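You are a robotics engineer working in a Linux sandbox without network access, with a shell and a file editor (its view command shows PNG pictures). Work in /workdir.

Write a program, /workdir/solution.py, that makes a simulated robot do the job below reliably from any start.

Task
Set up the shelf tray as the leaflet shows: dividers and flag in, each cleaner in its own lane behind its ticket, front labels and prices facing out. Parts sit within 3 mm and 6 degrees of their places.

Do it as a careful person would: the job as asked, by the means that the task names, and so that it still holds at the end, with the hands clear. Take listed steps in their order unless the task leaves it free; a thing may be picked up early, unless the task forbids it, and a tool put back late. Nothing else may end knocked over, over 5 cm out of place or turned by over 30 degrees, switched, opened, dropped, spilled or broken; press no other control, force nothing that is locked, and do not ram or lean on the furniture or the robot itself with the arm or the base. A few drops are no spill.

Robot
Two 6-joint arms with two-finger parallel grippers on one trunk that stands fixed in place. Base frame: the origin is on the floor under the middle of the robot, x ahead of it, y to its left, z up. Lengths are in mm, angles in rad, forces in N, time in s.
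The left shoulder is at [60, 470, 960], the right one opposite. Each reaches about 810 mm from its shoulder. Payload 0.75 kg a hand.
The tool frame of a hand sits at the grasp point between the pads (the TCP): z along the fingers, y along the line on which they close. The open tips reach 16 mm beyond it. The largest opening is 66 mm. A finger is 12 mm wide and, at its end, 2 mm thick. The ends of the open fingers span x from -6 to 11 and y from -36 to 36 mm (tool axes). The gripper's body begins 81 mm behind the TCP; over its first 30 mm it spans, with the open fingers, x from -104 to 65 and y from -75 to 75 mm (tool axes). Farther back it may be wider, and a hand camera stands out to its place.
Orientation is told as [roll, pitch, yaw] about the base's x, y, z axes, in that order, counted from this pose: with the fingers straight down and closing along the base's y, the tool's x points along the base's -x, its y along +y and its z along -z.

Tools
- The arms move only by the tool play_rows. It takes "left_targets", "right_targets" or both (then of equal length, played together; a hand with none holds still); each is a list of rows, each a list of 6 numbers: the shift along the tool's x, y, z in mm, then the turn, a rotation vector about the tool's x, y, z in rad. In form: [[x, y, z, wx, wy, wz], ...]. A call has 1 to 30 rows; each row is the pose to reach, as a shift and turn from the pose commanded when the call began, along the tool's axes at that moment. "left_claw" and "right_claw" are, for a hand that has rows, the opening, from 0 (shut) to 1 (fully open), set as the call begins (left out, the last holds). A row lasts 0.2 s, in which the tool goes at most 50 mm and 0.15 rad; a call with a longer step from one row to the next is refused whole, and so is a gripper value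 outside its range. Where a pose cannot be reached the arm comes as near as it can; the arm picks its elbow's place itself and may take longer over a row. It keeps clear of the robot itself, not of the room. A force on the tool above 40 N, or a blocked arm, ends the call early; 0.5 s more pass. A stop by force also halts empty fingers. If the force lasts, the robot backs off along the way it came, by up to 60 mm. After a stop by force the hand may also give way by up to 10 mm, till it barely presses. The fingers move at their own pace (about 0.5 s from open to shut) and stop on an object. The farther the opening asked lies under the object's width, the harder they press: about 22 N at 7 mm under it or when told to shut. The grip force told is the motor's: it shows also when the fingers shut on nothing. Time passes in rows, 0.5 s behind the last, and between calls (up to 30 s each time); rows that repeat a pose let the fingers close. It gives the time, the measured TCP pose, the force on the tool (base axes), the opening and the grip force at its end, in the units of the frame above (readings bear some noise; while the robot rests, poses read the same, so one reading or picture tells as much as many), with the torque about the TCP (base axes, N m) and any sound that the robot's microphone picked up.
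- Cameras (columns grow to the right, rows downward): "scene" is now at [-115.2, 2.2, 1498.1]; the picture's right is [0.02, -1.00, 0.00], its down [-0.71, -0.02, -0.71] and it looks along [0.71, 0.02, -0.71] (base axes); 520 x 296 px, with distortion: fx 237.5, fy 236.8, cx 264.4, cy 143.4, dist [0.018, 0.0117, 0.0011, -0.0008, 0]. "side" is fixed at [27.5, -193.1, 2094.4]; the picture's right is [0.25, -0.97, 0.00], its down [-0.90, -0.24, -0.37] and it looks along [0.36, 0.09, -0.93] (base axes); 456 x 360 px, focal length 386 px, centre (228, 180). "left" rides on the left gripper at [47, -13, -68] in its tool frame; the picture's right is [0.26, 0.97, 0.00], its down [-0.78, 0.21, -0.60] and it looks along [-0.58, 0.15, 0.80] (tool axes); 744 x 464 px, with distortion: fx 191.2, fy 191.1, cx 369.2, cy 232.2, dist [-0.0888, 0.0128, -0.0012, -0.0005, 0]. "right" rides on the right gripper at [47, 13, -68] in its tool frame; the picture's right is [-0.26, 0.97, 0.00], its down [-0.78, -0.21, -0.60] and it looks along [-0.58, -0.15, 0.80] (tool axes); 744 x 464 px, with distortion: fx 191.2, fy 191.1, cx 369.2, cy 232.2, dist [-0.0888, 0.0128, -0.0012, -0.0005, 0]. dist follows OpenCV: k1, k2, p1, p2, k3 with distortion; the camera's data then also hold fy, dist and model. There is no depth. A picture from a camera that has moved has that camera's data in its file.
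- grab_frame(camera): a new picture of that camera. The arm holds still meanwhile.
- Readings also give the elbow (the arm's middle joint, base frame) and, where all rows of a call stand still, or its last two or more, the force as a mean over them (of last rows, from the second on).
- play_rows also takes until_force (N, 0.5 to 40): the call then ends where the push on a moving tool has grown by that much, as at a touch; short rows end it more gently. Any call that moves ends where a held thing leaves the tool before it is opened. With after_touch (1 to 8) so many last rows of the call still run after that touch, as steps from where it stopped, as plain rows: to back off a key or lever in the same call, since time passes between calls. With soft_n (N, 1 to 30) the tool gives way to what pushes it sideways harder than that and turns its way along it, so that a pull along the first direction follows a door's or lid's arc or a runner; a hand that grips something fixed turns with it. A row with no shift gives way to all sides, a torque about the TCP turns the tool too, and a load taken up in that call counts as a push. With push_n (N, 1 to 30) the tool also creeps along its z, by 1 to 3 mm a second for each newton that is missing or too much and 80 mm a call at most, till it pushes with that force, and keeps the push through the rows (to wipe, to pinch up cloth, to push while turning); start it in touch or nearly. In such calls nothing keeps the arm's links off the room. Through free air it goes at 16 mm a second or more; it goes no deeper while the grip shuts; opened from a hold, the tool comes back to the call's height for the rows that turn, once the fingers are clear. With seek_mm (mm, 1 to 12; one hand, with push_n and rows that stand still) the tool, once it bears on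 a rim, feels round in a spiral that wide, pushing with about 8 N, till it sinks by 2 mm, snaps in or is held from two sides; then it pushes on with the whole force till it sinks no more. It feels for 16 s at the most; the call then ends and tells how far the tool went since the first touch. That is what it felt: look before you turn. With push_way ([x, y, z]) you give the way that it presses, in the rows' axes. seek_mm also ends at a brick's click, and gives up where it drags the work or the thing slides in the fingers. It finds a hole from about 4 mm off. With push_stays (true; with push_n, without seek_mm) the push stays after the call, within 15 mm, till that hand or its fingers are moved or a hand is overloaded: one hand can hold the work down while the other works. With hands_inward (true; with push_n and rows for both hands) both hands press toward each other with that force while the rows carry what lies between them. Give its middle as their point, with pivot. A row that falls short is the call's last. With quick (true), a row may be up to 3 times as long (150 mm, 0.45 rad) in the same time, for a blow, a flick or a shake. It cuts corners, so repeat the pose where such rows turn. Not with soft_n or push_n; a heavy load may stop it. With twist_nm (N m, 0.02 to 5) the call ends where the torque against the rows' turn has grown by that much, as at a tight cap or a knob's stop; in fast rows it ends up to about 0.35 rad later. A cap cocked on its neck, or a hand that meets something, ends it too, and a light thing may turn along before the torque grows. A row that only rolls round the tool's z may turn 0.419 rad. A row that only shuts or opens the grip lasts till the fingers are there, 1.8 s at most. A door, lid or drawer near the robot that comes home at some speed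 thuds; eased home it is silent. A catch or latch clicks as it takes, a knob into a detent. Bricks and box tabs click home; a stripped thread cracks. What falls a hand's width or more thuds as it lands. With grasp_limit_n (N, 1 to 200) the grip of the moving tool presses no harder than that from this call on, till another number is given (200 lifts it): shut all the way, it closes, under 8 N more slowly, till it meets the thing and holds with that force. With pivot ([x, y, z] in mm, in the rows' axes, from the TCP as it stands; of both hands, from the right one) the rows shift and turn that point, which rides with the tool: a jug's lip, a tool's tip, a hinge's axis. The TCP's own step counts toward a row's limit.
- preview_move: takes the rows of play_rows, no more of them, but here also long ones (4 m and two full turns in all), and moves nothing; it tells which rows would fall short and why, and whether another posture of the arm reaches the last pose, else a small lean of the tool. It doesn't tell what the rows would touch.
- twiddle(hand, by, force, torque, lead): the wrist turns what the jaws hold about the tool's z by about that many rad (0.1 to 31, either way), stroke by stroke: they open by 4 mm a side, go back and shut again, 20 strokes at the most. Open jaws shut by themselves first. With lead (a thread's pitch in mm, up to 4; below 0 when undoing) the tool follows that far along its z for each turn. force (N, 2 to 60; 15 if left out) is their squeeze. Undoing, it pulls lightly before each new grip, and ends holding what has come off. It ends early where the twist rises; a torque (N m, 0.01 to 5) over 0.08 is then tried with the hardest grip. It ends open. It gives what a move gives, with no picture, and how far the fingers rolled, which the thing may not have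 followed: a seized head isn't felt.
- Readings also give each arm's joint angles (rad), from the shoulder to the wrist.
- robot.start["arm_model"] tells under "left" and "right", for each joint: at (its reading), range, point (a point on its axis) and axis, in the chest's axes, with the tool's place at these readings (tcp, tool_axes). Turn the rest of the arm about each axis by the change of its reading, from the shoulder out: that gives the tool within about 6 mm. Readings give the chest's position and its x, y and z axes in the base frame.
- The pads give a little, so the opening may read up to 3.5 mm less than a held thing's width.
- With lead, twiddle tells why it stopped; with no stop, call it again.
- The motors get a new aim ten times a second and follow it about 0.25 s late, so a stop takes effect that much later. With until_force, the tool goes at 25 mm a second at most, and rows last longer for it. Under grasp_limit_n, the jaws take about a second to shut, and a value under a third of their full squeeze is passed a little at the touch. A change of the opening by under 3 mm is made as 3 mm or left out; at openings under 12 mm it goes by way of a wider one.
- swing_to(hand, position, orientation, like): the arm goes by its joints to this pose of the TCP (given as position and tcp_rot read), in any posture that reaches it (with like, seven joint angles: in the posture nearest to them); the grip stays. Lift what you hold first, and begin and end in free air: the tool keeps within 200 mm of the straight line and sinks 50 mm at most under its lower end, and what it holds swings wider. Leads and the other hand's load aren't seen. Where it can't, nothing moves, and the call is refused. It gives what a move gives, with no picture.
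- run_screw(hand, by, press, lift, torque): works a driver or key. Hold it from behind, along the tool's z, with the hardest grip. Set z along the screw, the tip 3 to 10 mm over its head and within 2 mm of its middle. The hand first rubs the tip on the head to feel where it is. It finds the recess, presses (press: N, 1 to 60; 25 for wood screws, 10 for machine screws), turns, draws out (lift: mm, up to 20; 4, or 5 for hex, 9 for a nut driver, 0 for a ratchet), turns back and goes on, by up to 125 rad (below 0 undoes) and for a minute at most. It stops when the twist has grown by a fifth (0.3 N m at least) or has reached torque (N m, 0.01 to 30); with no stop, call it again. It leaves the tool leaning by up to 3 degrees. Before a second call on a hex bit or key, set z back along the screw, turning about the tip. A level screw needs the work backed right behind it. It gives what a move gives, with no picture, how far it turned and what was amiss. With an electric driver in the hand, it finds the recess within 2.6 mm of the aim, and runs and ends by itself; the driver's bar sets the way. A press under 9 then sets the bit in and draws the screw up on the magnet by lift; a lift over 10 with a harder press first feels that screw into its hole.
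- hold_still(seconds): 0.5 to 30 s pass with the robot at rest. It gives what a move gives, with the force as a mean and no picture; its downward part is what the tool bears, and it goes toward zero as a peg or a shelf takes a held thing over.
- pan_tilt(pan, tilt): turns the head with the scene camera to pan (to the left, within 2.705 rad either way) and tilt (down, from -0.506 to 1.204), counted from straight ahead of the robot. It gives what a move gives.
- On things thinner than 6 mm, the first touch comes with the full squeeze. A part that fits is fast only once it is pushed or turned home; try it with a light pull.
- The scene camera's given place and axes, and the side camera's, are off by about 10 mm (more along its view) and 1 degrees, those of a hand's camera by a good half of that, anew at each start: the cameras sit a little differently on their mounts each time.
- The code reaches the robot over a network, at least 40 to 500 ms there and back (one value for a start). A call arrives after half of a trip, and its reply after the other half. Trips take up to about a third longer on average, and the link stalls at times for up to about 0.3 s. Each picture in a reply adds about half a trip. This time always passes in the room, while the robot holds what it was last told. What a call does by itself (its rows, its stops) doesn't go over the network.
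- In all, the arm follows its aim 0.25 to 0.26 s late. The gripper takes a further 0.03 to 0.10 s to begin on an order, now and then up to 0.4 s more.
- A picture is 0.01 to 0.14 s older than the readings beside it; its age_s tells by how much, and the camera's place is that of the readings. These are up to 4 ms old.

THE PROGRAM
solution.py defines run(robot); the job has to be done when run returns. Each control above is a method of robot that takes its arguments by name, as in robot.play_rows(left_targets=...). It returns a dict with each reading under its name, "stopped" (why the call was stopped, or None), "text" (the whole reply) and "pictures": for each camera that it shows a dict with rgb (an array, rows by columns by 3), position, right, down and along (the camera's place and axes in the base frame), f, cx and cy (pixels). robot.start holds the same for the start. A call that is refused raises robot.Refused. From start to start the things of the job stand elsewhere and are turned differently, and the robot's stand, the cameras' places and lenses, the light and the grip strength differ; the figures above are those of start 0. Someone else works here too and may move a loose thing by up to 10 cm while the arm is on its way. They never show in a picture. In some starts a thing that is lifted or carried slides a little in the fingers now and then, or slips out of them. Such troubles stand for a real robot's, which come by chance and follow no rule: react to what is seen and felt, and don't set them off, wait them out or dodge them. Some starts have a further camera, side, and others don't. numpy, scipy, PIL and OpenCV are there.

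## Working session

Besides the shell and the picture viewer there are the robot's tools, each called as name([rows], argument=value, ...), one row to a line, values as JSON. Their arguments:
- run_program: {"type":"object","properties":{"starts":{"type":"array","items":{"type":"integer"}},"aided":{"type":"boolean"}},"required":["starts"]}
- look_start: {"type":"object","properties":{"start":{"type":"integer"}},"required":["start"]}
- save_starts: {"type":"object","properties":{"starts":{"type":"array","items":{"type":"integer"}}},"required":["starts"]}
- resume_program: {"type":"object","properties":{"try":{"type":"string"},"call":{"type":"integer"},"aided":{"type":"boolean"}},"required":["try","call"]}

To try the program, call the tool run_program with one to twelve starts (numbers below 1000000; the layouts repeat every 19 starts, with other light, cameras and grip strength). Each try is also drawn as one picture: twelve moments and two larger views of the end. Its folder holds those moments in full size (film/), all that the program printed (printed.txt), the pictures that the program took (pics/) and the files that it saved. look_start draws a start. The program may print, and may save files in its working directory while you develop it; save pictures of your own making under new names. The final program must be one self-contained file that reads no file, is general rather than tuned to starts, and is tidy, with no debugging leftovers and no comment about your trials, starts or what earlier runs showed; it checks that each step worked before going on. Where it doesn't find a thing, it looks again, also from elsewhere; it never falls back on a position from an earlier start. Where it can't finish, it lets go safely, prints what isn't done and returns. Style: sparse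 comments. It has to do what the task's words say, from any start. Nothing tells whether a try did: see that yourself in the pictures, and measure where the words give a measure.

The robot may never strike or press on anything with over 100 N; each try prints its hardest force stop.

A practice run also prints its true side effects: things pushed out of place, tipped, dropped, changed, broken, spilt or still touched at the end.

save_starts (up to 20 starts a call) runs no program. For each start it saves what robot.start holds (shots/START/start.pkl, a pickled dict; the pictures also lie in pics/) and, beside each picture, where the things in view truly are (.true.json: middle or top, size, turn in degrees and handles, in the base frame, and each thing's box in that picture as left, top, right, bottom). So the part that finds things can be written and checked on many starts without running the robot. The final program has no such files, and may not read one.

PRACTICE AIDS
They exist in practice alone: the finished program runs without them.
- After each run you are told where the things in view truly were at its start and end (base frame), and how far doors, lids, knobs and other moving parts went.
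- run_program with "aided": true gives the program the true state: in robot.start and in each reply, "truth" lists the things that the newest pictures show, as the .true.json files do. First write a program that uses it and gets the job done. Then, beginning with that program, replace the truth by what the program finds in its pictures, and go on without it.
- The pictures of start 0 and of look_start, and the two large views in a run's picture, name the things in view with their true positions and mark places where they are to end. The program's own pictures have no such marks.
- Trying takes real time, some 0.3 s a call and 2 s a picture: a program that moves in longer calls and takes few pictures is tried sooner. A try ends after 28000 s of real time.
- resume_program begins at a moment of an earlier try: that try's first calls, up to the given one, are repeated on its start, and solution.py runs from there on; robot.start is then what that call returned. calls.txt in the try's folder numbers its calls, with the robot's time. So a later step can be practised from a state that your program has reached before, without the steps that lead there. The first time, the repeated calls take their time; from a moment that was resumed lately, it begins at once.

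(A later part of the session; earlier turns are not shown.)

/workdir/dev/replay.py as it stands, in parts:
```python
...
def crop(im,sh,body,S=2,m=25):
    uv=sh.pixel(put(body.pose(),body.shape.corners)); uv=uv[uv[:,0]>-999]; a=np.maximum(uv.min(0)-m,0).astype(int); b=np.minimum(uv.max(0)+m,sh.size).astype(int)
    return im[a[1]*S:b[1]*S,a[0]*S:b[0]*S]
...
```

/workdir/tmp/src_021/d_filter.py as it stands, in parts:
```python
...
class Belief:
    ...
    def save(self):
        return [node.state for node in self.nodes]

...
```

run_program(starts=[550764,953117,883556,651801,327214,362206,623314,735520,43957,589202,190014,300977], aided=false)

```text
start 550764: the program ran to its end; ended at 1476 s after 719 calls; force stops 0; side effects: none; picture: runs/022_start550764/film.png
truly, at the start (base frame, mm): shelf tray middle [396.0, -4.0, 904.0], turned -92.0 degrees; lane divider middle [385.0, 300.0, 916.0], turned -90.0 degrees; lane divider middle [385.0, 260.0, 916.0], turned -90.0 degrees; lane divider middle [385.0, 220.0, 916.0], turned -90.0 degrees; teal price ticket middle [375.0, 357.0, 909.0], turned -90.0 degrees; yellow price ticket middle [330.0, 428.0, 909.0], turned -90.0 degrees; purple price ticket middle [330.0, 357.0, 909.0], turned -90.0 degrees; green price ticket middle [375.0, 428.0, 909.0], turned -90.0 degrees; offer flag middle [435.0, 418.0, 1001.0], turned -90.0 degrees; small bathroom cleaner bottle middle [368.0, -295.0, 969.0], turned -88.0 degrees; small floor cleaner jug middle [361.0, -389.0, 973.0], turned -99.0 degrees; small bleach bottle middle [354.0, -480.0, 956.0], turned -24.0 degrees; small toilet cleaner bottle middle [350.0, -555.0, 959.0], turned -118.0 degrees; small toilet cleaner bottle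 middle [453.0, -305.0, 959.0], turned 78.0 degrees; small bleach bottle middle [447.0, -390.0, 956.0], turned -134.0 degrees; small bathroom cleaner bottle middle [442.0, -461.0, 969.0], turned -14.0 degrees
truly, at the end (base frame, mm): shelf tray middle [396.0, -3.0, 904.0], turned -92.0 degrees; lane divider middle [399.0, 76.0, 921.0], turned -92.0 degrees; lane divider middle [396.0, 4.0, 921.0], turned -92.0 degrees; lane divider middle [393.0, -98.0, 921.0], turned -92.0 degrees; teal price ticket middle [320.0, 120.0, 913.0], turned -92.0 degrees; yellow price ticket middle [317.0, 43.0, 913.0], turned -92.0 degrees; purple price ticket middle [314.0, -44.0, 913.0], turned -92.0 degrees; green price ticket middle [310.0, -129.0, 913.0], turned -92.0 degrees; offer flag middle [478.0, -7.0, 1005.0], turned -92.0 degrees; small bathroom cleaner bottle middle [419.0, 38.0, 978.0], turned -92.0 degrees; small floor cleaner jug middle [418.0, -49.0, 981.0], turned -92.0 degrees; small bleach bottle middle [421.0, -134.0, 964.0], turned -93.0 degrees; small toilet cleaner bottle middle [422.0, 117.0, 967.0], turned -92.0 degrees; small toilet cleaner bottle middle [368.0, 118.0, 967.0], turned -92.0 degrees; small bleach bottle middle [361.0, -131.0, 964.0], turned -92.0 degrees; small bathroom cleaner bottle middle [363.0, 41.0, 978.0], turned -92.0 degrees
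The tray is set up.

start 953117: the program ran to its end; ended at 1509 s after 805 calls; force stops 0; side effects: none; picture: runs/022_start953117/film.png
truly, at the start (base frame, mm): shelf tray middle [501.0, 55.0, 904.0], turned -91.0 degrees; lane divider middle [485.0, 351.0, 916.0], turned -89.0 degrees; lane divider middle [486.0, 311.0, 916.0], turned -89.0 degrees; lane divider middle [487.0, 271.0, 916.0], turned -89.0 degrees; teal price ticket middle [473.0, 408.0, 909.0], turned -89.0 degrees; yellow price ticket middle [427.0, 478.0, 909.0], turned -89.0 degrees; purple price ticket middle [428.0, 407.0, 909.0], turned -89.0 degrees; green price ticket middle [472.0, 479.0, 909.0], turned -89.0 degrees; offer flag middle [532.0, 470.0, 1001.0], turned -89.0 degrees; small bathroom cleaner bottle middle [494.0, -215.0, 969.0], turned -95.0 degrees; small floor cleaner jug middle [475.0, -307.0, 973.0], turned -106.0 degrees; small bleach bottle middle [458.0, -396.0, 956.0], turned -31.0 degrees; small toilet cleaner bottle middle [444.0, -471.0, 959.0], turned -125.0 degrees; small toilet cleaner bottle middle [577.0, -235.0, 959.0], turned 71.0 degrees; small bleach bottle middle [561.0, -319.0, 956.0], turned -141.0 degrees; small bathroom cleaner bottle middle [547.0, -388.0, 969.0], turned -21.0 degrees
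truly, at the end (base frame, mm): shelf tray middle [501.0, 55.0, 904.0], turned -91.0 degrees; lane divider middle [502.0, 134.0, 921.0], turned -90.0 degrees; lane divider middle [501.0, 62.0, 921.0], turned -91.0 degrees; lane divider middle [500.0, -40.0, 921.0], turned -90.0 degrees; teal price ticket middle [422.0, 177.0, 913.0], turned -91.0 degrees; yellow price ticket middle [421.0, 99.0, 913.0], turned -91.0 degrees; purple price ticket middle [420.0, 12.0, 913.0], turned -90.0 degrees; green price ticket middle [419.0, -74.0, 913.0], turned -91.0 degrees; offer flag middle [582.0, 54.0, 1005.0], turned -91.0 degrees; small bathroom cleaner bottle middle [523.0, 98.0, 978.0], turned -90.0 degrees; small floor cleaner jug middle [525.0, 10.0, 981.0], turned -90.0 degrees; small bleach bottle middle [530.0, -74.0, 964.0], turned -92.0 degrees; small toilet cleaner bottle middle [524.0, 176.0, 967.0], turned -90.0 degrees; small toilet cleaner bottle middle [468.0, 176.0, 967.0], turned -91.0 degrees; small bleach bottle middle [470.0, -74.0, 964.0], turned -90.0 degrees; small bathroom cleaner bottle middle [465.0, 99.0, 978.0], turned -91.0 degrees
The tray is set up.

start 883556: the program ran to its end; ended at 1879 s after 865 calls; force stops 0; side effects: none; picture: runs/022_start883556/film.png
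truly, at the start (base frame, mm): shelf tray middle [510.0, 98.0, 904.0], turned -91.0 degrees; lane divider middle [485.0, 400.0, 916.0], turned -90.0 degrees; lane divider middle [485.0, 360.0, 916.0], turned -90.0 degrees; lane divider middle [485.0, 320.0, 916.0], turned -90.0 degrees; teal price ticket middle [475.0, 457.0, 909.0], turned -90.0 degrees; yellow price ticket middle [430.0, 528.0, 909.0], turned -90.0 degrees; purple price ticket middle [430.0, 457.0, 909.0], turned -90.0 degrees; green price ticket middle [475.0, 528.0, 909.0], turned -90.0 degrees; offer flag middle [535.0, 518.0, 1001.0], turned -90.0 degrees; small bathroom cleaner bottle middle [449.0, -210.0, 969.0], turned -78.0 degrees; small floor cleaner jug middle [459.0, -304.0, 973.0], turned -89.0 degrees; small bleach bottle middle [469.0, -394.0, 956.0], turned -14.0 degrees; small toilet cleaner bottle middle [478.0, -470.0, 959.0], turned -108.0 degrees; small toilet cleaner bottle middle [535.0, -205.0, 959.0], turned 88.0 degrees; small bleach bottle middle [544.0, -290.0, 956.0], turned -124.0 degrees; small bathroom cleaner bottle middle [552.0, -360.0, 969.0], turned -4.0 degrees
truly, at the end (base frame, mm): shelf tray middle [510.0, 97.0, 904.0], turned -91.0 degrees; lane divider middle [512.0, 177.0, 921.0], turned -91.0 degrees; lane divider middle [510.0, 104.0, 921.0], turned -91.0 degrees; lane divider middle [507.0, 3.0, 921.0], turned -91.0 degrees; teal price ticket middle [432.0, 220.0, 913.0], turned -91.0 degrees; yellow price ticket middle [430.0, 142.0, 913.0], turned -91.0 degrees; purple price ticket middle [428.0, 55.0, 913.0], turned -91.0 degrees; green price ticket middle [426.0, -30.0, 913.0], turned -91.0 degrees; offer flag middle [592.0, 95.0,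 1005.0], turned -91.0 degrees; small bathroom cleaner bottle middle [531.0, 140.0, 978.0], turned -92.0 degrees; small floor cleaner jug middle [532.0, 53.0, 981.0], turned -91.0 degrees; small bleach bottle middle [537.0, -33.0, 964.0], turned -94.0 degrees; small toilet cleaner bottle middle [533.0, 218.0, 967.0], turned -91.0 degrees; small toilet cleaner bottle middle [479.0, 219.0, 967.0], turned -91.0 degrees; small bleach bottle middle [476.0, -31.0, 964.0], turned -91.0 degrees; small bathroom cleaner bottle middle [475.0, 141.0, 978.0], turned -91.0 degrees
The tray is set up.

start 651801: the program ran to its end; ended at 1518 s after 723 calls; force stops 0; side effects: none; picture: runs/022_start651801/film.png
truly, at the start (base frame, mm): shelf tray middle [407.0, 86.0, 904.0], turned -99.0 degrees; lane divider middle [371.0, 403.0, 916.0], turned -88.0 degrees; lane divider middle [373.0, 364.0, 916.0], turned -88.0 degrees; lane divider middle [374.0, 324.0, 916.0], turned -88.0 degrees; teal price ticket middle [359.0, 460.0, 909.0], turned -88.0 degrees; yellow price ticket middle [312.0, 529.0, 909.0], turned -88.0 degrees; purple price ticket middle [314.0, 458.0, 909.0], turned -88.0 degrees; green price ticket middle [357.0, 531.0, 909.0], turned -88.0 degrees; offer flag middle [417.0, 523.0, 1001.0], turned -88.0 degrees; small bathroom cleaner bottle middle [364.0, -161.0, 969.0], turned -83.0 degrees; small floor cleaner jug middle [366.0, -255.0, 973.0], turned -94.0 degrees; small bleach bottle middle [369.0, -346.0, 956.0], turned -19.0 degrees; small toilet cleaner bottle middle [371.0, -422.0, 959.0], turned -113.0 degrees; small toilet cleaner bottle middle [450.0, -163.0, 959.0], turned 83.0 degrees; small bleach bottle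 middle [452.0, -248.0, 956.0], turned -129.0 degrees; small bathroom cleaner bottle middle [454.0, -319.0, 969.0], turned -9.0 degrees
truly, at the end (base frame, mm): shelf tray middle [407.0, 86.0, 904.0], turned -99.0 degrees; lane divider middle [420.0, 164.0, 921.0], turned -99.0 degrees; lane divider middle [407.0, 93.0, 921.0], turned -99.0 degrees; lane divider middle [392.0, -8.0, 921.0], turned -99.0 degrees; teal price ticket middle [347.0, 219.0, 913.0], turned -99.0 degrees; yellow price ticket middle [335.0, 141.0, 913.0], turned -99.0 degrees; purple price ticket middle [320.0, 55.0, 913.0], turned -99.0 degrees; green price ticket middle [306.0, -28.0, 913.0], turned -99.0 degrees; offer flag middle [487.0, 73.0, 1005.0], turned -100.0 degrees; small bathroom cleaner bottle middle [434.0, 125.0, 978.0], turned -100.0 degrees; small floor cleaner jug middle [424.0, 39.0, 981.0], turned -99.0 degrees; small bleach bottle middle [416.0, -47.0, 964.0], turned -100.0 degrees; small toilet cleaner bottle middle [448.0, 201.0, 967.0], turned -99.0 degrees; small toilet cleaner bottle middle [393.0, 211.0, 967.0], turned -99.0 degrees; small bleach bottle middle [357.0, -37.0, 964.0], turned -100.0 degrees; small bathroom cleaner bottle middle [380.0, 135.0, 978.0], turned -100.0 degrees
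The tray is set up.

start 327214: the program ran to its end; ended at 1669 s after 817 calls; force stops 0; side effects: none; picture: runs/022_start327214/film.png
truly, at the start (base frame, mm): shelf tray middle [472.0, 49.0, 904.0], turned -92.0 degrees; lane divider middle [442.0, 361.0, 916.0], turned -91.0 degrees; lane divider middle [441.0, 321.0, 916.0], turned -91.0 degrees; lane divider middle [440.0, 281.0, 916.0], turned -91.0 degrees; teal price ticket middle [433.0, 418.0, 909.0], turned -91.0 degrees; yellow price ticket middle [390.0, 490.0, 909.0], turned -91.0 degrees; purple price ticket middle [388.0, 419.0, 909.0], turned -91.0 degrees; green price ticket middle [435.0, 489.0, 909.0], turned -91.0 degrees; offer flag middle [495.0, 477.0, 1001.0], turned -91.0 degrees; small bathroom cleaner bottle middle [417.0, -195.0, 969.0], turned -84.0 degrees; small floor cleaner jug middle [417.0, -289.0, 973.0], turned -95.0 degrees; small bleach bottle middle [417.0, -380.0, 956.0], turned -20.0 degrees; small toilet cleaner bottle middle [418.0, -456.0, 959.0], turned -114.0 degrees; small toilet cleaner bottle middle [503.0, -199.0, 959.0], turned 82.0 degrees; small bleach bottle middle [503.0, -284.0, 956.0], turned -130.0 degrees; small bathroom cleaner bottle middle [503.0, -355.0, 969.0], turned -10.0 degrees
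truly, at the end (base frame, mm): shelf tray middle [472.0, 49.0, 904.0], turned -92.0 degrees; lane divider middle [476.0, 129.0, 921.0], turned -92.0 degrees; lane divider middle [473.0, 57.0, 921.0], turned -92.0 degrees; lane divider middle [469.0, -46.0, 921.0], turned -92.0 degrees; teal price ticket middle [397.0, 174.0, 913.0], turned -92.0 degrees; yellow price ticket middle [393.0, 96.0, 913.0], turned -92.0 degrees; purple price ticket middle [390.0, 9.0, 913.0], turned -92.0 degrees; green price ticket middle [387.0, -76.0, 913.0], turned -92.0 degrees; offer flag middle [553.0, 46.0, 1005.0], turned -92.0 degrees; small bathroom cleaner bottle middle [494.0, 92.0, 978.0], turned -93.0 degrees; small floor cleaner jug middle [495.0, 5.0, 981.0], turned -92.0 degrees; small bleach bottle middle [497.0, -82.0, 964.0], turned -92.0 degrees; small toilet cleaner bottle middle [498.0, 169.0, 967.0], turned -92.0 degrees; small toilet cleaner bottle middle [442.0, 172.0, 967.0], turned -92.0 degrees; small bleach bottle middle [436.0, -79.0, 964.0], turned -91.0 degrees; small bathroom cleaner bottle middle [439.0, 94.0, 978.0], turned -93.0 degrees
The tray is set up.

start 362206: the program ran to its end; ended at 1770 s after 821 calls; force stops 0; side effects: none; picture: runs/022_start362206/film.png
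truly, at the start (base frame, mm): shelf tray middle [415.0, 52.0, 904.0], turned -97.0 degrees; lane divider middle [373.0, 404.0, 916.0], turned -89.0 degrees; lane divider middle [373.0, 364.0, 916.0], turned -89.0 degrees; lane divider middle [374.0, 324.0, 916.0], turned -89.0 degrees; teal price ticket middle [362.0, 461.0, 909.0], turned -89.0 degrees; yellow price ticket middle [316.0, 532.0, 909.0], turned -89.0 degrees; purple price ticket middle [317.0, 461.0, 909.0], turned -89.0 degrees; green price ticket middle [361.0, 532.0, 909.0], turned -89.0 degrees; offer flag middle [421.0, 523.0, 1001.0], turned -89.0 degrees; small bathroom cleaner bottle middle [364.0, -206.0, 969.0], turned -89.0 degrees; small floor cleaner jug middle [356.0, -300.0, 973.0], turned -100.0 degrees; small bleach bottle middle [348.0, -390.0, 956.0], turned -25.0 degrees; small toilet cleaner bottle middle [342.0, -466.0, 959.0], turned -119.0 degrees; small toilet cleaner bottle middle [449.0, -217.0, 959.0], turned 77.0 degrees; small bleach bottle middle [442.0, -302.0, 956.0], turned -135.0 degrees; small bathroom cleaner bottle middle [436.0, -373.0, 969.0], turned -15.0 degrees
truly, at the end (base frame, mm): shelf tray middle [415.0, 52.0, 904.0], turned -97.0 degrees; lane divider middle [425.0, 130.0, 921.0], turned -97.0 degrees; lane divider middle [417.0, 58.0, 921.0], turned -97.0 degrees; lane divider middle [405.0, -43.0, 921.0], turned -97.0 degrees; teal price ticket middle [350.0, 181.0, 913.0], turned -97.0 degrees; yellow price ticket middle [341.0, 104.0, 913.0], turned -97.0 degrees; purple price ticket middle [330.0, 17.0, 913.0], turned -97.0 degrees; green price ticket middle [320.0, -67.0, 913.0], turned -97.0 degrees; offer flag middle [497.0, 42.0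, 1005.0], turned -97.0 degrees; small bathroom cleaner bottle middle [442.0, 93.0, 978.0], turned -97.0 degrees; small floor cleaner jug middle [435.0, 5.0, 981.0], turned -96.0 degrees; small bleach bottle middle [431.0, -79.0, 964.0], turned -98.0 degrees; small toilet cleaner bottle middle [450.0, 169.0, 967.0], turned -97.0 degrees; small toilet cleaner bottle middle [396.0, 176.0, 967.0], turned -97.0 degrees; small bleach bottle middle [371.0, -73.0, 964.0], turned -95.0 degrees; small bathroom cleaner bottle middle [388.0, 99.0, 978.0], turned -93.0 degrees
The tray is set up.

start 623314: the program ran to its end; ended at 1692 s after 849 calls; force stops 0; side effects: none; picture: runs/022_start623314/film.png
truly, at the start (base frame, mm): shelf tray middle [494.0, -1.0, 904.0], turned -87.0 degrees; lane divider middle [490.0, 298.0, 916.0], turned -90.0 degrees; lane divider middle [490.0, 258.0, 916.0], turned -90.0 degrees; lane divider middle [490.0, 218.0, 916.0], turned -90.0 degrees; teal price ticket middle [481.0, 355.0, 909.0], turned -90.0 degrees; yellow price ticket middle [436.0, 426.0, 909.0], turned -90.0 degrees; purple price ticket middle [436.0, 355.0, 909.0], turned -90.0 degrees; green price ticket middle [481.0, 426.0, 909.0], turned -90.0 degrees; offer flag middle [541.0, 416.0, 1001.0], turned -90.0 degrees; small bathroom cleaner bottle middle [450.0, -276.0, 969.0], turned -76.0 degrees; small floor cleaner jug middle [463.0, -369.0, 973.0], turned -87.0 degrees; small bleach bottle middle [476.0, -459.0, 956.0], turned -12.0 degrees; small toilet cleaner bottle middle [488.0, -534.0, 959.0], turned -106.0 degrees; small toilet cleaner bottle middle [536.0, -268.0, 959.0], turned 90.0 degrees; small bleach bottle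 middle [548.0, -352.0, 956.0], turned -122.0 degrees; small bathroom cleaner bottle middle [558.0, -422.0, 969.0], turned -2.0 degrees
truly, at the end (base frame, mm): shelf tray middle [494.0, -1.0, 904.0], turned -87.0 degrees; lane divider middle [490.0, 78.0, 921.0], turned -87.0 degrees; lane divider middle [494.0, 6.0, 921.0], turned -87.0 degrees; lane divider middle [499.0, -95.0, 921.0], turned -87.0 degrees; teal price ticket middle [407.0, 116.0, 913.0], turned -87.0 degrees; yellow price ticket middle [412.0, 38.0, 913.0], turned -87.0 degrees; purple price ticket middle [416.0, -49.0, 913.0], turned -87.0 degrees; green price ticket middle [420.0, -135.0, 913.0], turned -87.0 degrees; offer flag middle [576.0, 3.0, 1005.0], turned -87.0 degrees; small bathroom cleaner bottle middle [512.0, 44.0, 978.0], turned -87.0 degrees; small floor cleaner jug middle [521.0, -45.0, 981.0], turned -87.0 degrees; small bleach bottle middle [531.0, -128.0, 964.0], turned -87.0 degrees; small toilet cleaner bottle middle [509.0, 122.0, 967.0], turned -87.0 degrees; small toilet cleaner bottle middle [454.0, 117.0, 967.0], turned -87.0 degrees; small bleach bottle middle [471.0, -131.0, 964.0], turned -87.0 degrees; small bathroom cleaner bottle middle [458.0, 40.0, 978.0], turned -87.0 degrees
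The tray is set up.

start 735520: the program ran to its end; ended at 1679 s after 765 calls; force stops 0; side effects: none; picture: runs/022_start735520/film.png
truly, at the start (base frame, mm): shelf tray middle [396.0, -4.0, 904.0], turned -92.0 degrees; lane divider middle [385.0, 300.0, 916.0], turned -90.0 degrees; lane divider middle [385.0, 260.0, 916.0], turned -90.0 degrees; lane divider middle [385.0, 220.0, 916.0], turned -90.0 degrees; teal price ticket middle [375.0, 357.0, 909.0], turned -90.0 degrees; yellow price ticket middle [330.0, 428.0, 909.0], turned -90.0 degrees; purple price ticket middle [330.0, 357.0, 909.0], turned -90.0 degrees; green price ticket middle [375.0, 428.0, 909.0], turned -90.0 degrees; offer flag middle [435.0, 418.0, 1001.0], turned -90.0 degrees; small bathroom cleaner bottle middle [367.0, -295.0, 969.0], turned -88.0 degrees; small floor cleaner jug middle [361.0, -389.0, 973.0], turned -99.0 degrees; small bleach bottle middle [354.0, -480.0, 956.0], turned -24.0 degrees; small toilet cleaner bottle middle [350.0, -556.0, 959.0], turned -118.0 degrees; small toilet cleaner bottle middle [453.0, -305.0, 959.0], turned 78.0 degrees; small bleach bottle middle [447.0, -390.0, 956.0], turned -134.0 degrees; small bathroom cleaner bottle middle [442.0, -461.0, 969.0], turned -14.0 degrees
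truly, at the end (base frame, mm): shelf tray middle [396.0, -4.0, 904.0], turned -92.0 degrees; lane divider middle [399.0, 77.0, 921.0], turned -93.0 degrees; lane divider middle [396.0, 4.0, 921.0], turned -92.0 degrees; lane divider middle [392.0, -99.0, 921.0], turned -92.0 degrees; teal price ticket middle [320.0, 122.0, 913.0], turned -92.0 degrees; yellow price ticket middle [317.0, 44.0, 913.0], turned -93.0 degrees; purple price ticket middle [314.0, -44.0, 913.0], turned -92.0 degrees; green price ticket middle [311.0, -128.0, 913.0], turned -92.0 degrees; offer flag middle [478.0, -7.0, 1005.0], turned -92.0 degrees; small bathroom cleaner bottle middle [418.0, 39.0, 978.0], turned -93.0 degrees; small floor cleaner jug middle [416.0, -49.0, 981.0], turned -92.0 degrees; small bleach bottle middle [421.0, -134.0, 964.0], turned -93.0 degrees; small toilet cleaner bottle middle [422.0, 116.0, 967.0], turned -93.0 degrees; small toilet cleaner bottle middle [367.0, 120.0, 967.0], turned -92.0 degrees; small bleach bottle middle [360.0, -131.0, 964.0], turned -93.0 degrees; small bathroom cleaner bottle middle [363.0, 40.0, 978.0], turned -93.0 degrees
The tray is set up.

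start 43957: the program ran to its end; ended at 1426 s after 708 calls; force stops 0; side effects: none; picture: runs/022_start43957/film.png
truly, at the start (base frame, mm): shelf tray middle [361.0, 21.0, 904.0], turned -98.0 degrees; lane divider middle [339.0, 350.0, 916.0], turned -88.0 degrees; lane divider middle [341.0, 310.0, 916.0], turned -88.0 degrees; lane divider middle [342.0, 270.0, 916.0], turned -88.0 degrees; teal price ticket middle [326.0, 407.0, 909.0], turned -88.0 degrees; yellow price ticket middle [279.0, 476.0, 909.0], turned -88.0 degrees; purple price ticket middle [282.0, 405.0, 909.0], turned -88.0 degrees; green price ticket middle [323.0, 477.0, 909.0], turned -88.0 degrees; offer flag middle [384.0, 470.0, 1001.0], turned -88.0 degrees; small bathroom cleaner bottle middle [347.0, -219.0, 969.0], turned -86.0 degrees; small floor cleaner jug middle [343.0, -313.0, 973.0], turned -97.0 degrees; small bleach bottle middle [340.0, -404.0, 956.0], turned -22.0 degrees; small toilet cleaner bottle middle [338.0, -480.0, 959.0], turned -116.0 degrees; small toilet cleaner bottle middle [433.0, -226.0, 959.0], turned 80.0 degrees; small bleach bottle middle [429.0, -311.0, 956.0], turned -132.0 degrees; small bathroom cleaner bottle middle [427.0, -382.0, 969.0], turned -12.0 degrees
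truly, at the end (base frame, mm): shelf tray middle [361.0, 21.0, 904.0], turned -98.0 degrees; lane divider middle [372.0, 100.0, 921.0], turned -98.0 degrees; lane divider middle [362.0, 29.0, 921.0], turned -98.0 degrees; lane divider middle [348.0, -72.0, 921.0], turned -98.0 degrees; teal price ticket middle [298.0, 153.0, 913.0], turned -98.0 degrees; yellow price ticket middle [287.0, 75.0, 913.0], turned -98.0 degrees; purple price ticket middle [275.0, -11.0, 913.0], turned -98.0 degrees; green price ticket middle [264.0, -96.0, 913.0], turned -98.0 degrees; offer flag middle [442.0, 10.0, 1005.0], turned -98.0 degrees; small bathroom cleaner bottle middle [387.0, 61.0, 978.0], turned -98.0 degrees; small floor cleaner jug middle [379.0, -25.0, 981.0], turned -97.0 degrees; small bleach bottle middle [373.0, -110.0, 964.0], turned -98.0 degrees; small toilet cleaner bottle middle [399.0, 140.0, 967.0], turned -98.0 degrees; small toilet cleaner bottle middle [345.0, 146.0, 967.0], turned -97.0 degrees; small bleach bottle middle [313.0, -102.0, 964.0], turned -98.0 degrees; small bathroom cleaner bottle middle [335.0, 68.0, 978.0], turned -98.0 degrees
The tray is set up.

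start 589202: the program ran to its end; ended at 1662 s after 790 calls; force stops 0; side effects: none; picture: runs/022_start589202/film.png
truly, at the start (base frame, mm): shelf tray middle [428.0, 52.0, 904.0], turned -93.0 degrees; lane divider middle [380.0, 351.0, 916.0], turned -87.0 degrees; lane divider middle [382.0, 311.0, 916.0], turned -87.0 degrees; lane divider middle [384.0, 271.0, 916.0], turned -87.0 degrees; teal price ticket middle [367.0, 408.0, 909.0], turned -87.0 degrees; yellow price ticket middle [319.0, 476.0, 909.0], turned -87.0 degrees; purple price ticket middle [322.0, 405.0, 909.0], turned -87.0 degrees; green price ticket middle [364.0, 479.0, 909.0], turned -87.0 degrees; offer flag middle [424.0, 472.0, 1001.0], turned -87.0 degrees; small bathroom cleaner bottle middle [357.0, -220.0, 969.0], turned -79.0 degrees; small floor cleaner jug middle [365.0, -313.0, 973.0], turned -90.0 degrees; small bleach bottle middle [374.0, -404.0, 956.0], turned -15.0 degrees; small toilet cleaner bottle middle [382.0, -479.0, 959.0], turned -109.0 degrees; small toilet cleaner bottle middle [443.0, -216.0, 959.0], turned 87.0 degrees; small bleach bottle middle [451.0, -300.0, 956.0], turned -125.0 degrees; small bathroom cleaner bottle middle [457.0, -371.0, 969.0], turned -5.0 degrees
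truly, at the end (base frame, mm): shelf tray middle [428.0, 52.0, 904.0], turned -93.0 degrees; lane divider middle [432.0, 131.0, 921.0], turned -93.0 degrees; lane divider middle [429.0, 59.0, 921.0], turned -93.0 degrees; lane divider middle [424.0, -43.0, 921.0], turned -93.0 degrees; teal price ticket middle [354.0, 177.0, 913.0], turned -93.0 degrees; yellow price ticket middle [350.0, 99.0, 913.0], turned -93.0 degrees; purple price ticket middle [346.0, 12.0, 913.0], turned -93.0 degrees; green price ticket middle [342.0, -74.0, 913.0], turned -93.0 degrees; offer flag middle [510.0, 48.0, 1005.0], turned -93.0 degrees; small bathroom cleaner bottle middle [451.0, 94.0, 978.0], turned -93.0 degrees; small floor cleaner jug middle [450.0, 6.0, 981.0], turned -92.0 degrees; small bleach bottle middle [451.0, -79.0, 964.0], turned -93.0 degrees; small toilet cleaner bottle middle [454.0, 172.0, 967.0], turned -93.0 degrees; small toilet cleaner bottle middle [398.0, 175.0, 967.0], turned -93.0 degrees; small bleach bottle middle [392.0, -76.0, 964.0], turned -93.0 degrees; small bathroom cleaner bottle middle [396.0, 96.0, 978.0], turned -93.0 degrees
The tray is set up.

start 190014: the program ran to its end; ended at 1492 s after 736 calls; force stops 0; side effects: none; picture: runs/022_start190014/film.png
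truly, at the start (base frame, mm): shelf tray middle [438.0, -6.0, 904.0], turned -86.0 degrees; lane divider middle [427.0, 299.0, 916.0], turned -96.0 degrees; lane divider middle [423.0, 259.0, 916.0], turned -96.0 degrees; lane divider middle [419.0, 219.0, 916.0], turned -96.0 degrees; teal price ticket middle [423.0, 356.0, 909.0], turned -96.0 degrees; yellow price ticket middle [385.0, 431.0, 909.0], turned -96.0 degrees; purple price ticket middle [378.0, 361.0, 909.0], turned -96.0 degrees; green price ticket middle [429.0, 427.0, 909.0], turned -96.0 degrees; offer flag middle [488.0, 411.0, 1001.0], turned -96.0 degrees; small bathroom cleaner bottle middle [438.0, -256.0, 969.0], turned -80.0 degrees; small floor cleaner jug middle [444.0, -350.0, 973.0], turned -91.0 degrees; small bleach bottle middle [450.0, -441.0, 956.0], turned -16.0 degrees; small toilet cleaner bottle middle [455.0, -517.0, 959.0], turned -110.0 degrees; small toilet cleaner bottle middle [524.0, -255.0, 959.0], turned 86.0 degrees; small bleach bottle middle [530.0, -340.0, 956.0], turned -126.0 degrees; small bathroom cleaner bottle middle [534.0, -411.0, 969.0], turned -6.0 degrees
truly, at the end (base frame, mm): shelf tray middle [438.0, -6.0, 904.0], turned -86.0 degrees; lane divider middle [433.0, 73.0, 921.0], turned -86.0 degrees; lane divider middle [438.0, 1.0, 921.0], turned -86.0 degrees; lane divider middle [445.0, -100.0, 921.0], turned -86.0 degrees; teal price ticket middle [350.0, 109.0, 913.0], turned -86.0 degrees; yellow price ticket middle [355.0, 32.0, 913.0], turned -86.0 degrees; purple price ticket middle [361.0, -55.0, 913.0], turned -87.0 degrees; green price ticket middle [366.0, -141.0, 913.0], turned -86.0 degrees; offer flag middle [519.0, -1.0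, 1005.0], turned -87.0 degrees; small bathroom cleaner bottle middle [456.0, 38.0, 978.0], turned -87.0 degrees; small floor cleaner jug middle [466.0, -47.0, 981.0], turned -86.0 degrees; small bleach bottle middle [477.0, -133.0, 964.0], turned -87.0 degrees; small toilet cleaner bottle middle [451.0, 115.0, 967.0], turned -86.0 degrees; small toilet cleaner bottle middle [397.0, 113.0, 967.0], turned -85.0 degrees; small bleach bottle middle [417.0, -137.0, 964.0], turned -87.0 degrees; small bathroom cleaner bottle middle [402.0, 34.0, 978.0], turned -86.0 degrees
The tray is set up.

start 300977: the program ran to its end; ended at 1403 s after 740 calls; force stops 0; side effects: none; picture: runs/022_start300977/film.png
truly, at the start (base frame, mm): shelf tray middle [381.0, 39.0, 904.0], turned -89.0 degrees; lane divider middle [379.0, 355.0, 916.0], turned -91.0 degrees; lane divider middle [378.0, 315.0, 916.0], turned -91.0 degrees; lane divider middle [377.0, 275.0, 916.0], turned -91.0 degrees; teal price ticket middle [371.0, 412.0, 909.0], turned -91.0 degrees; yellow price ticket middle [327.0, 484.0, 909.0], turned -91.0 degrees; purple price ticket middle [326.0, 413.0, 909.0], turned -91.0 degrees; green price ticket middle [372.0, 483.0, 909.0], turned -91.0 degrees; offer flag middle [432.0, 471.0, 1001.0], turned -91.0 degrees; small bathroom cleaner bottle middle [394.0, -212.0, 969.0], turned -92.0 degrees; small floor cleaner jug middle [381.0, -305.0, 973.0], turned -103.0 degrees; small bleach bottle middle [368.0, -395.0, 956.0], turned -28.0 degrees; small toilet cleaner bottle middle [359.0, -471.0, 959.0], turned -122.0 degrees; small toilet cleaner bottle middle [478.0, -228.0, 959.0], turned 74.0 degrees; small bleach bottle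 middle [467.0, -312.0, 956.0], turned -138.0 degrees; small bathroom cleaner bottle middle [457.0, -382.0, 969.0], turned -18.0 degrees
truly, at the end (base frame, mm): shelf tray middle [381.0, 39.0, 904.0], turned -89.0 degrees; lane divider middle [380.0, 118.0, 921.0], turned -89.0 degrees; lane divider middle [380.0, 47.0, 921.0], turned -89.0 degrees; lane divider middle [382.0, -56.0, 921.0], turned -89.0 degrees; teal price ticket middle [298.0, 159.0, 913.0], turned -89.0 degrees; yellow price ticket middle [300.0, 81.0, 913.0], turned -89.0 degrees; purple price ticket middle [302.0, -7.0, 913.0], turned -89.0 degrees; green price ticket middle [303.0, -92.0, 913.0], turned -89.0 degrees; offer flag middle [462.0, 40.0, 1005.0], turned -89.0 degrees; small bathroom cleaner bottle middle [402.0, 83.0, 978.0], turned -89.0 degrees; small floor cleaner jug middle [406.0, -5.0, 981.0], turned -89.0 degrees; small bleach bottle middle [413.0, -90.0, 964.0], turned -90.0 degrees; small toilet cleaner bottle middle [399.0, 161.0, 967.0], turned -88.0 degrees; small toilet cleaner bottle middle [346.0, 160.0, 967.0], turned -89.0 degrees; small bleach bottle middle [353.0, -92.0, 964.0], turned -89.0 degrees; small bathroom cleaner bottle middle [345.0, 82.0, 978.0], turned -89.0 degrees
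The tray is set up.
```

```bash
cd /workdir && cat > tmp/e022.txt <<'E'
550764: 396 -3 -92; 399 76 -92 396 4 -92 393 -98 -92; 320 120 -92 317 43 -92 314 -44 -92 310 -129 -92; 478 -7 -92; 419 38 -92 418 -49 -92 421 -134 -93 422 117 -92 368 118 -92 361 -131 -92 363 41 -92
953117: 501 55 -91; 502 134 -90 501 62 -91 500 -40 -90; 422 177 -91 421 99 -91 420 12 -90 419 -74 -91; 582 54 -91; 523 98 -90 525 10 -90 530 -74 -92 524 176 -90 468 176 -91 470 -74 -90 465 99 -91
883556: 510 97 -91; 512 177 -91 510 104 -91 507 3 -91; 432 220 -91 430 142 -91 428 55 -91 426 -30 -91; 592 95 -91; 531 140 -92 532 53 -91 537 -33 -94 533 218 -91 479 219 -91 476 -31 -91 475 141 -91
651801: 407 86 -99; 420 164 -99 407 93 -99 392 -8 -99; 347 219 -99 335 141 -99 320 55 -99 306 -28 -99; 487 73 -100; 434 125 -100 424 39 -99 416 -47 -100 448 201 -99 393 211 -99 357 -37 -100 380 135 -100
327214: 472 49 -92; 476 129 -92 473 57 -92 469 -46 -92; 397 174 -92 393 96 -92 390 9 -92 387 -76 -92; 553 46 -92; 494 92 -93 495 5 -92 497 -82 -92 498 169 -92 442 172 -92 436 -79 -91 439 94 -93
362206: 415 52 -97; 425 130 -97 417 58 -97 405 -43 -97; 350 181 -97 341 104 -97 330 17 -97 320 -67 -97; 497 42 -97; 442 93 -97 435 5 -96 431 -79 -98 450 169 -97 396 176 -97 371 -73 -95 388 99 -93
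623314: 494 -1 -87; 490 78 -87 494 6 -87 499 -95 -87; 407 116 -87 412 38 -87 416 -49 -87 420 -135 -87; 576 3 -87; 512 44 -87 521 -45 -87 531 -128 -87 509 122 -87 454 117 -87 471 -131 -87 458 40 -87
735520: 396 -4 -92; 399 77 -93 396 4 -92 392 -99 -92; 320 122 -92 317 44 -93 314 -44 -92 311 -128 -92; 478 -7 -92; 418 39 -93 416 -49 -92 421 -134 -93 422 116 -93 367 120 -92 360 -131 -93 363 40 -93
43957: 361 21 -98; 372 100 -98 362 29 -98 348 -72 -98; 298 153 -98 287 75 -98 275 -11 -98 264 -96 -98; 442 10 -98; 387 61 -98 379 -25 -97 373 -110 -98 399 140 -98 345 146 -97 313 -102 -98 335 68 -98
589202: 428 52 -93; 432 131 -93 429 59 -93 424 -43 -93; 354 177 -93 350 99 -93 346 12 -93 342 -74 -93; 510 48 -93; 451 94 -93 450 6 -92 451 -79 -93 454 172 -93 398 175 -93 392 -76 -93 396 96 -93
190014: 438 -6 -86; 433 73 -86 438 1 -86 445 -100 -86; 350 109 -86 355 32 -86 361 -55 -87 366 -141 -86; 519 -1 -87; 456 38 -87 466 -47 -86 477 -133 -87 451 115 -86 397 113 -85 417 -137 -87 402 34 -86
300977: 381 39 -89; 380 118 -89 380 47 -89 382 -56 -89; 298 159 -89 300 81 -89 302 -7 -89 303 -92 -89; 462 40 -89; 402 83 -89 406 -5 -89 413 -90 -90 399 161 -88 346 160 -89 353 -92 -89 345 82 -89
E
python3 dev/sc.py < tmp/e022.txt; md5sum solution.py runs/022_start300977/solution.py; for d in runs/022_*; do echo $d $(grep swing_to $d/calls.txt | cut -d' ' -f1); done; ls runs/022_start300977/film; python3 - <<'E'
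import glob
from PIL import Image
print([(p,Image.open(p).size) for p in sorted(glob.glob('/workdir/runs/022_start300977/film/*'))][-3:], Image.open('/workdir/runs/022_start300977/film.png').size)
E
```

```text
550764 worst 2.0 mm 0.9 deg toilF(1.6,-1.2;0)
953117 worst 2.1 mm 1.4 deg bathF(-2.0,0.5;-0)
883556 worst 1.3 mm 2.7 deg bleaB(-0.3,-0.4;-3)
651801 worst 1.4 mm 0.7 deg 
327214 worst 1.4 mm 1.3 deg 
362206 worst 1.8 mm 3.8 deg bathF(1.7,0.7;4)
623314 worst 1.7 mm 0.0 deg 
735520 worst 2.4 mm 0.7 deg flooB(-2.2,-1.1;0)
43957 worst 2.4 mm 0.8 deg bathF(2.3,-0.5;-0)
589202 worst 2.1 mm 0.7 deg bleaB(-1.7,-0.7;-0) toilF(-2.1,0.3;-0)
190014 worst 1.4 mm 1.1 deg 
300977 worst 1.5 mm 1.1 deg 
d1(0.2,0.2;0.0) d2(-0.1,0.0;0.0) d3(0.1,0.2;0.1) teal(0.1,0.0;0.0) yell(0.1,0.1;-0.1) purp(0.1,-0.2;0.0) gree(-0.1,-0.2;0.0) flag(-0.4,-0.2;-0.1) bathB(0.3,0.1;-0.3) flooB(0.0,-0.4;0.4) bleaB(-0.5,-0.2;-0.8) toilB(-0.0,-0.2;0.1) toilF(0.2,-0.1;0.2) bleaF(-0.2,-0.2;0.1) bathF(0.1,-0.1;0.1)
17372022f6ef7d86bb3ab65480e51519  solution.py
17372022f6ef7d86bb3ab65480e51519  runs/022_start300977/solution.py
runs/022_start190014 1 3
runs/022_start300977 1 3
runs/022_start327214 1 3
runs/022_start362206 1 3 369
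runs/022_start43957 1 3
runs/022_start550764 1 3
runs/022_start589202 1 3
runs/022_start623314 1 3 518 597
runs/022_start651801 1 3
runs/022_start735520 1 3
runs/022_start883556 1 3
runs/022_start953117 1 3
00_0s.png
01_42s.png
02_102s.png
03_170s.png
04_244s.png
05_341s.png
06_475s.png
07_663s.png
08_869s.png
09_1072s.png
10_1257s.png
11_1403s.png
[('/workdir/runs/022_start300977/film/09_1072s.png', (640, 400)), ('/workdir/runs/022_start300977/film/10_1257s.png', (640, 400)), ('/workdir/runs/022_start300977/film/11_1403s.png', (640, 400))] (1280, 1000)
```

View /workdir/runs/022_start362206/film.png

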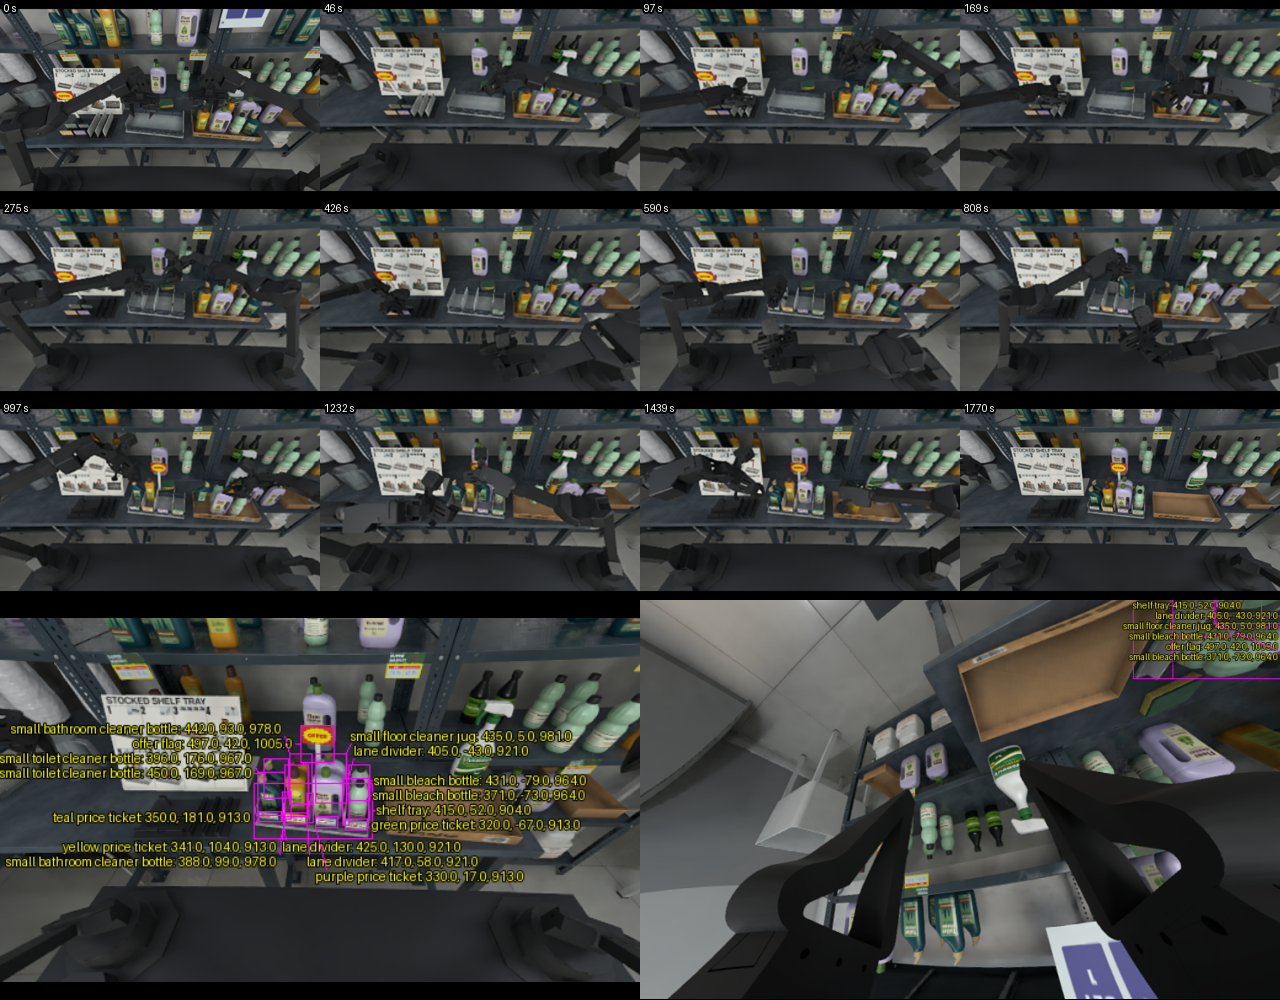

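```bash
cd /workdir && python3 - <<'E'
from PIL import Image, ImageDraw
import glob, os
W=Image.new('RGB',(372*5,232*3))
for r,(run,call) in enumerate((('022_start362206',369),('022_start623314',518),('022_start623314',597))):
    calls=[l.split() for l in open(f'runs/{run}/calls.txt')]
    grabs=[int(c[0]) for c in calls if c[-1]=='grab_frame']
    pics=sorted(os.path.basename(p)[:-4] for p in glob.glob(f'runs/{run}/pics/*.png') if not os.path.basename(p).startswith('000'))
    k=sum(g<call for g in grabs)
    print(run,len(grabs),len(pics),list(zip(grabs,pics))[k-3:k+6])
    for i,(g,n) in enumerate(list(zip(grabs,pics))[k-2:k+3]):
        im=Image.open(f'runs/{run}/pics/{n}.png').convert('RGB').rotate(180).resize((372,232))
        ImageDraw.Draw(im).text((5,5),f'{run[9:]} call {g} {n}',fill=(255,0,0))
        W.paste(im,(372*i,232*r))
W.save('tmp/chk_e.png')
W=Image.new('RGB',(420*4,330*3))
for i,d in enumerate(sorted(glob.glob('runs/022_*'))):
    im=Image.open(sorted(glob.glob(d+'/film/*'))[-1]).convert('RGB').crop((180,70,460,290)).resize((420,330),Image.LANCZOS)
    ImageDraw.Draw(im).text((5,5),d[14:],fill=(255,255,0))
    W.paste(im,(420*(i%4),330*(i//4)))
W.save('tmp/chk_f.png')
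E
```

```text
022_start362206 271 271 [(356, '403_right'), (360, '407_left'), (364, '411_left'), (374, '422_left'), (377, '425_left'), (381, '429_left'), (386, '434_right'), (387, '435_left'), (390, '439_right')]
022_start623314 289 289 [(505, '556_right'), (508, '559_left'), (512, '563_left'), (522, '573_right'), (525, '577_right'), (529, '581_right'), (535, '587_left'), (536, '588_right'), (538, '590_left')]
022_start623314 289 289 [(589, '643_right'), (594, '648_left'), (595, '649_right'), (601, '655_right'), (603, '657_right'), (607, '661_right'), (614, '668_left'), (615, '669_right'), (619, '674_left')]
```

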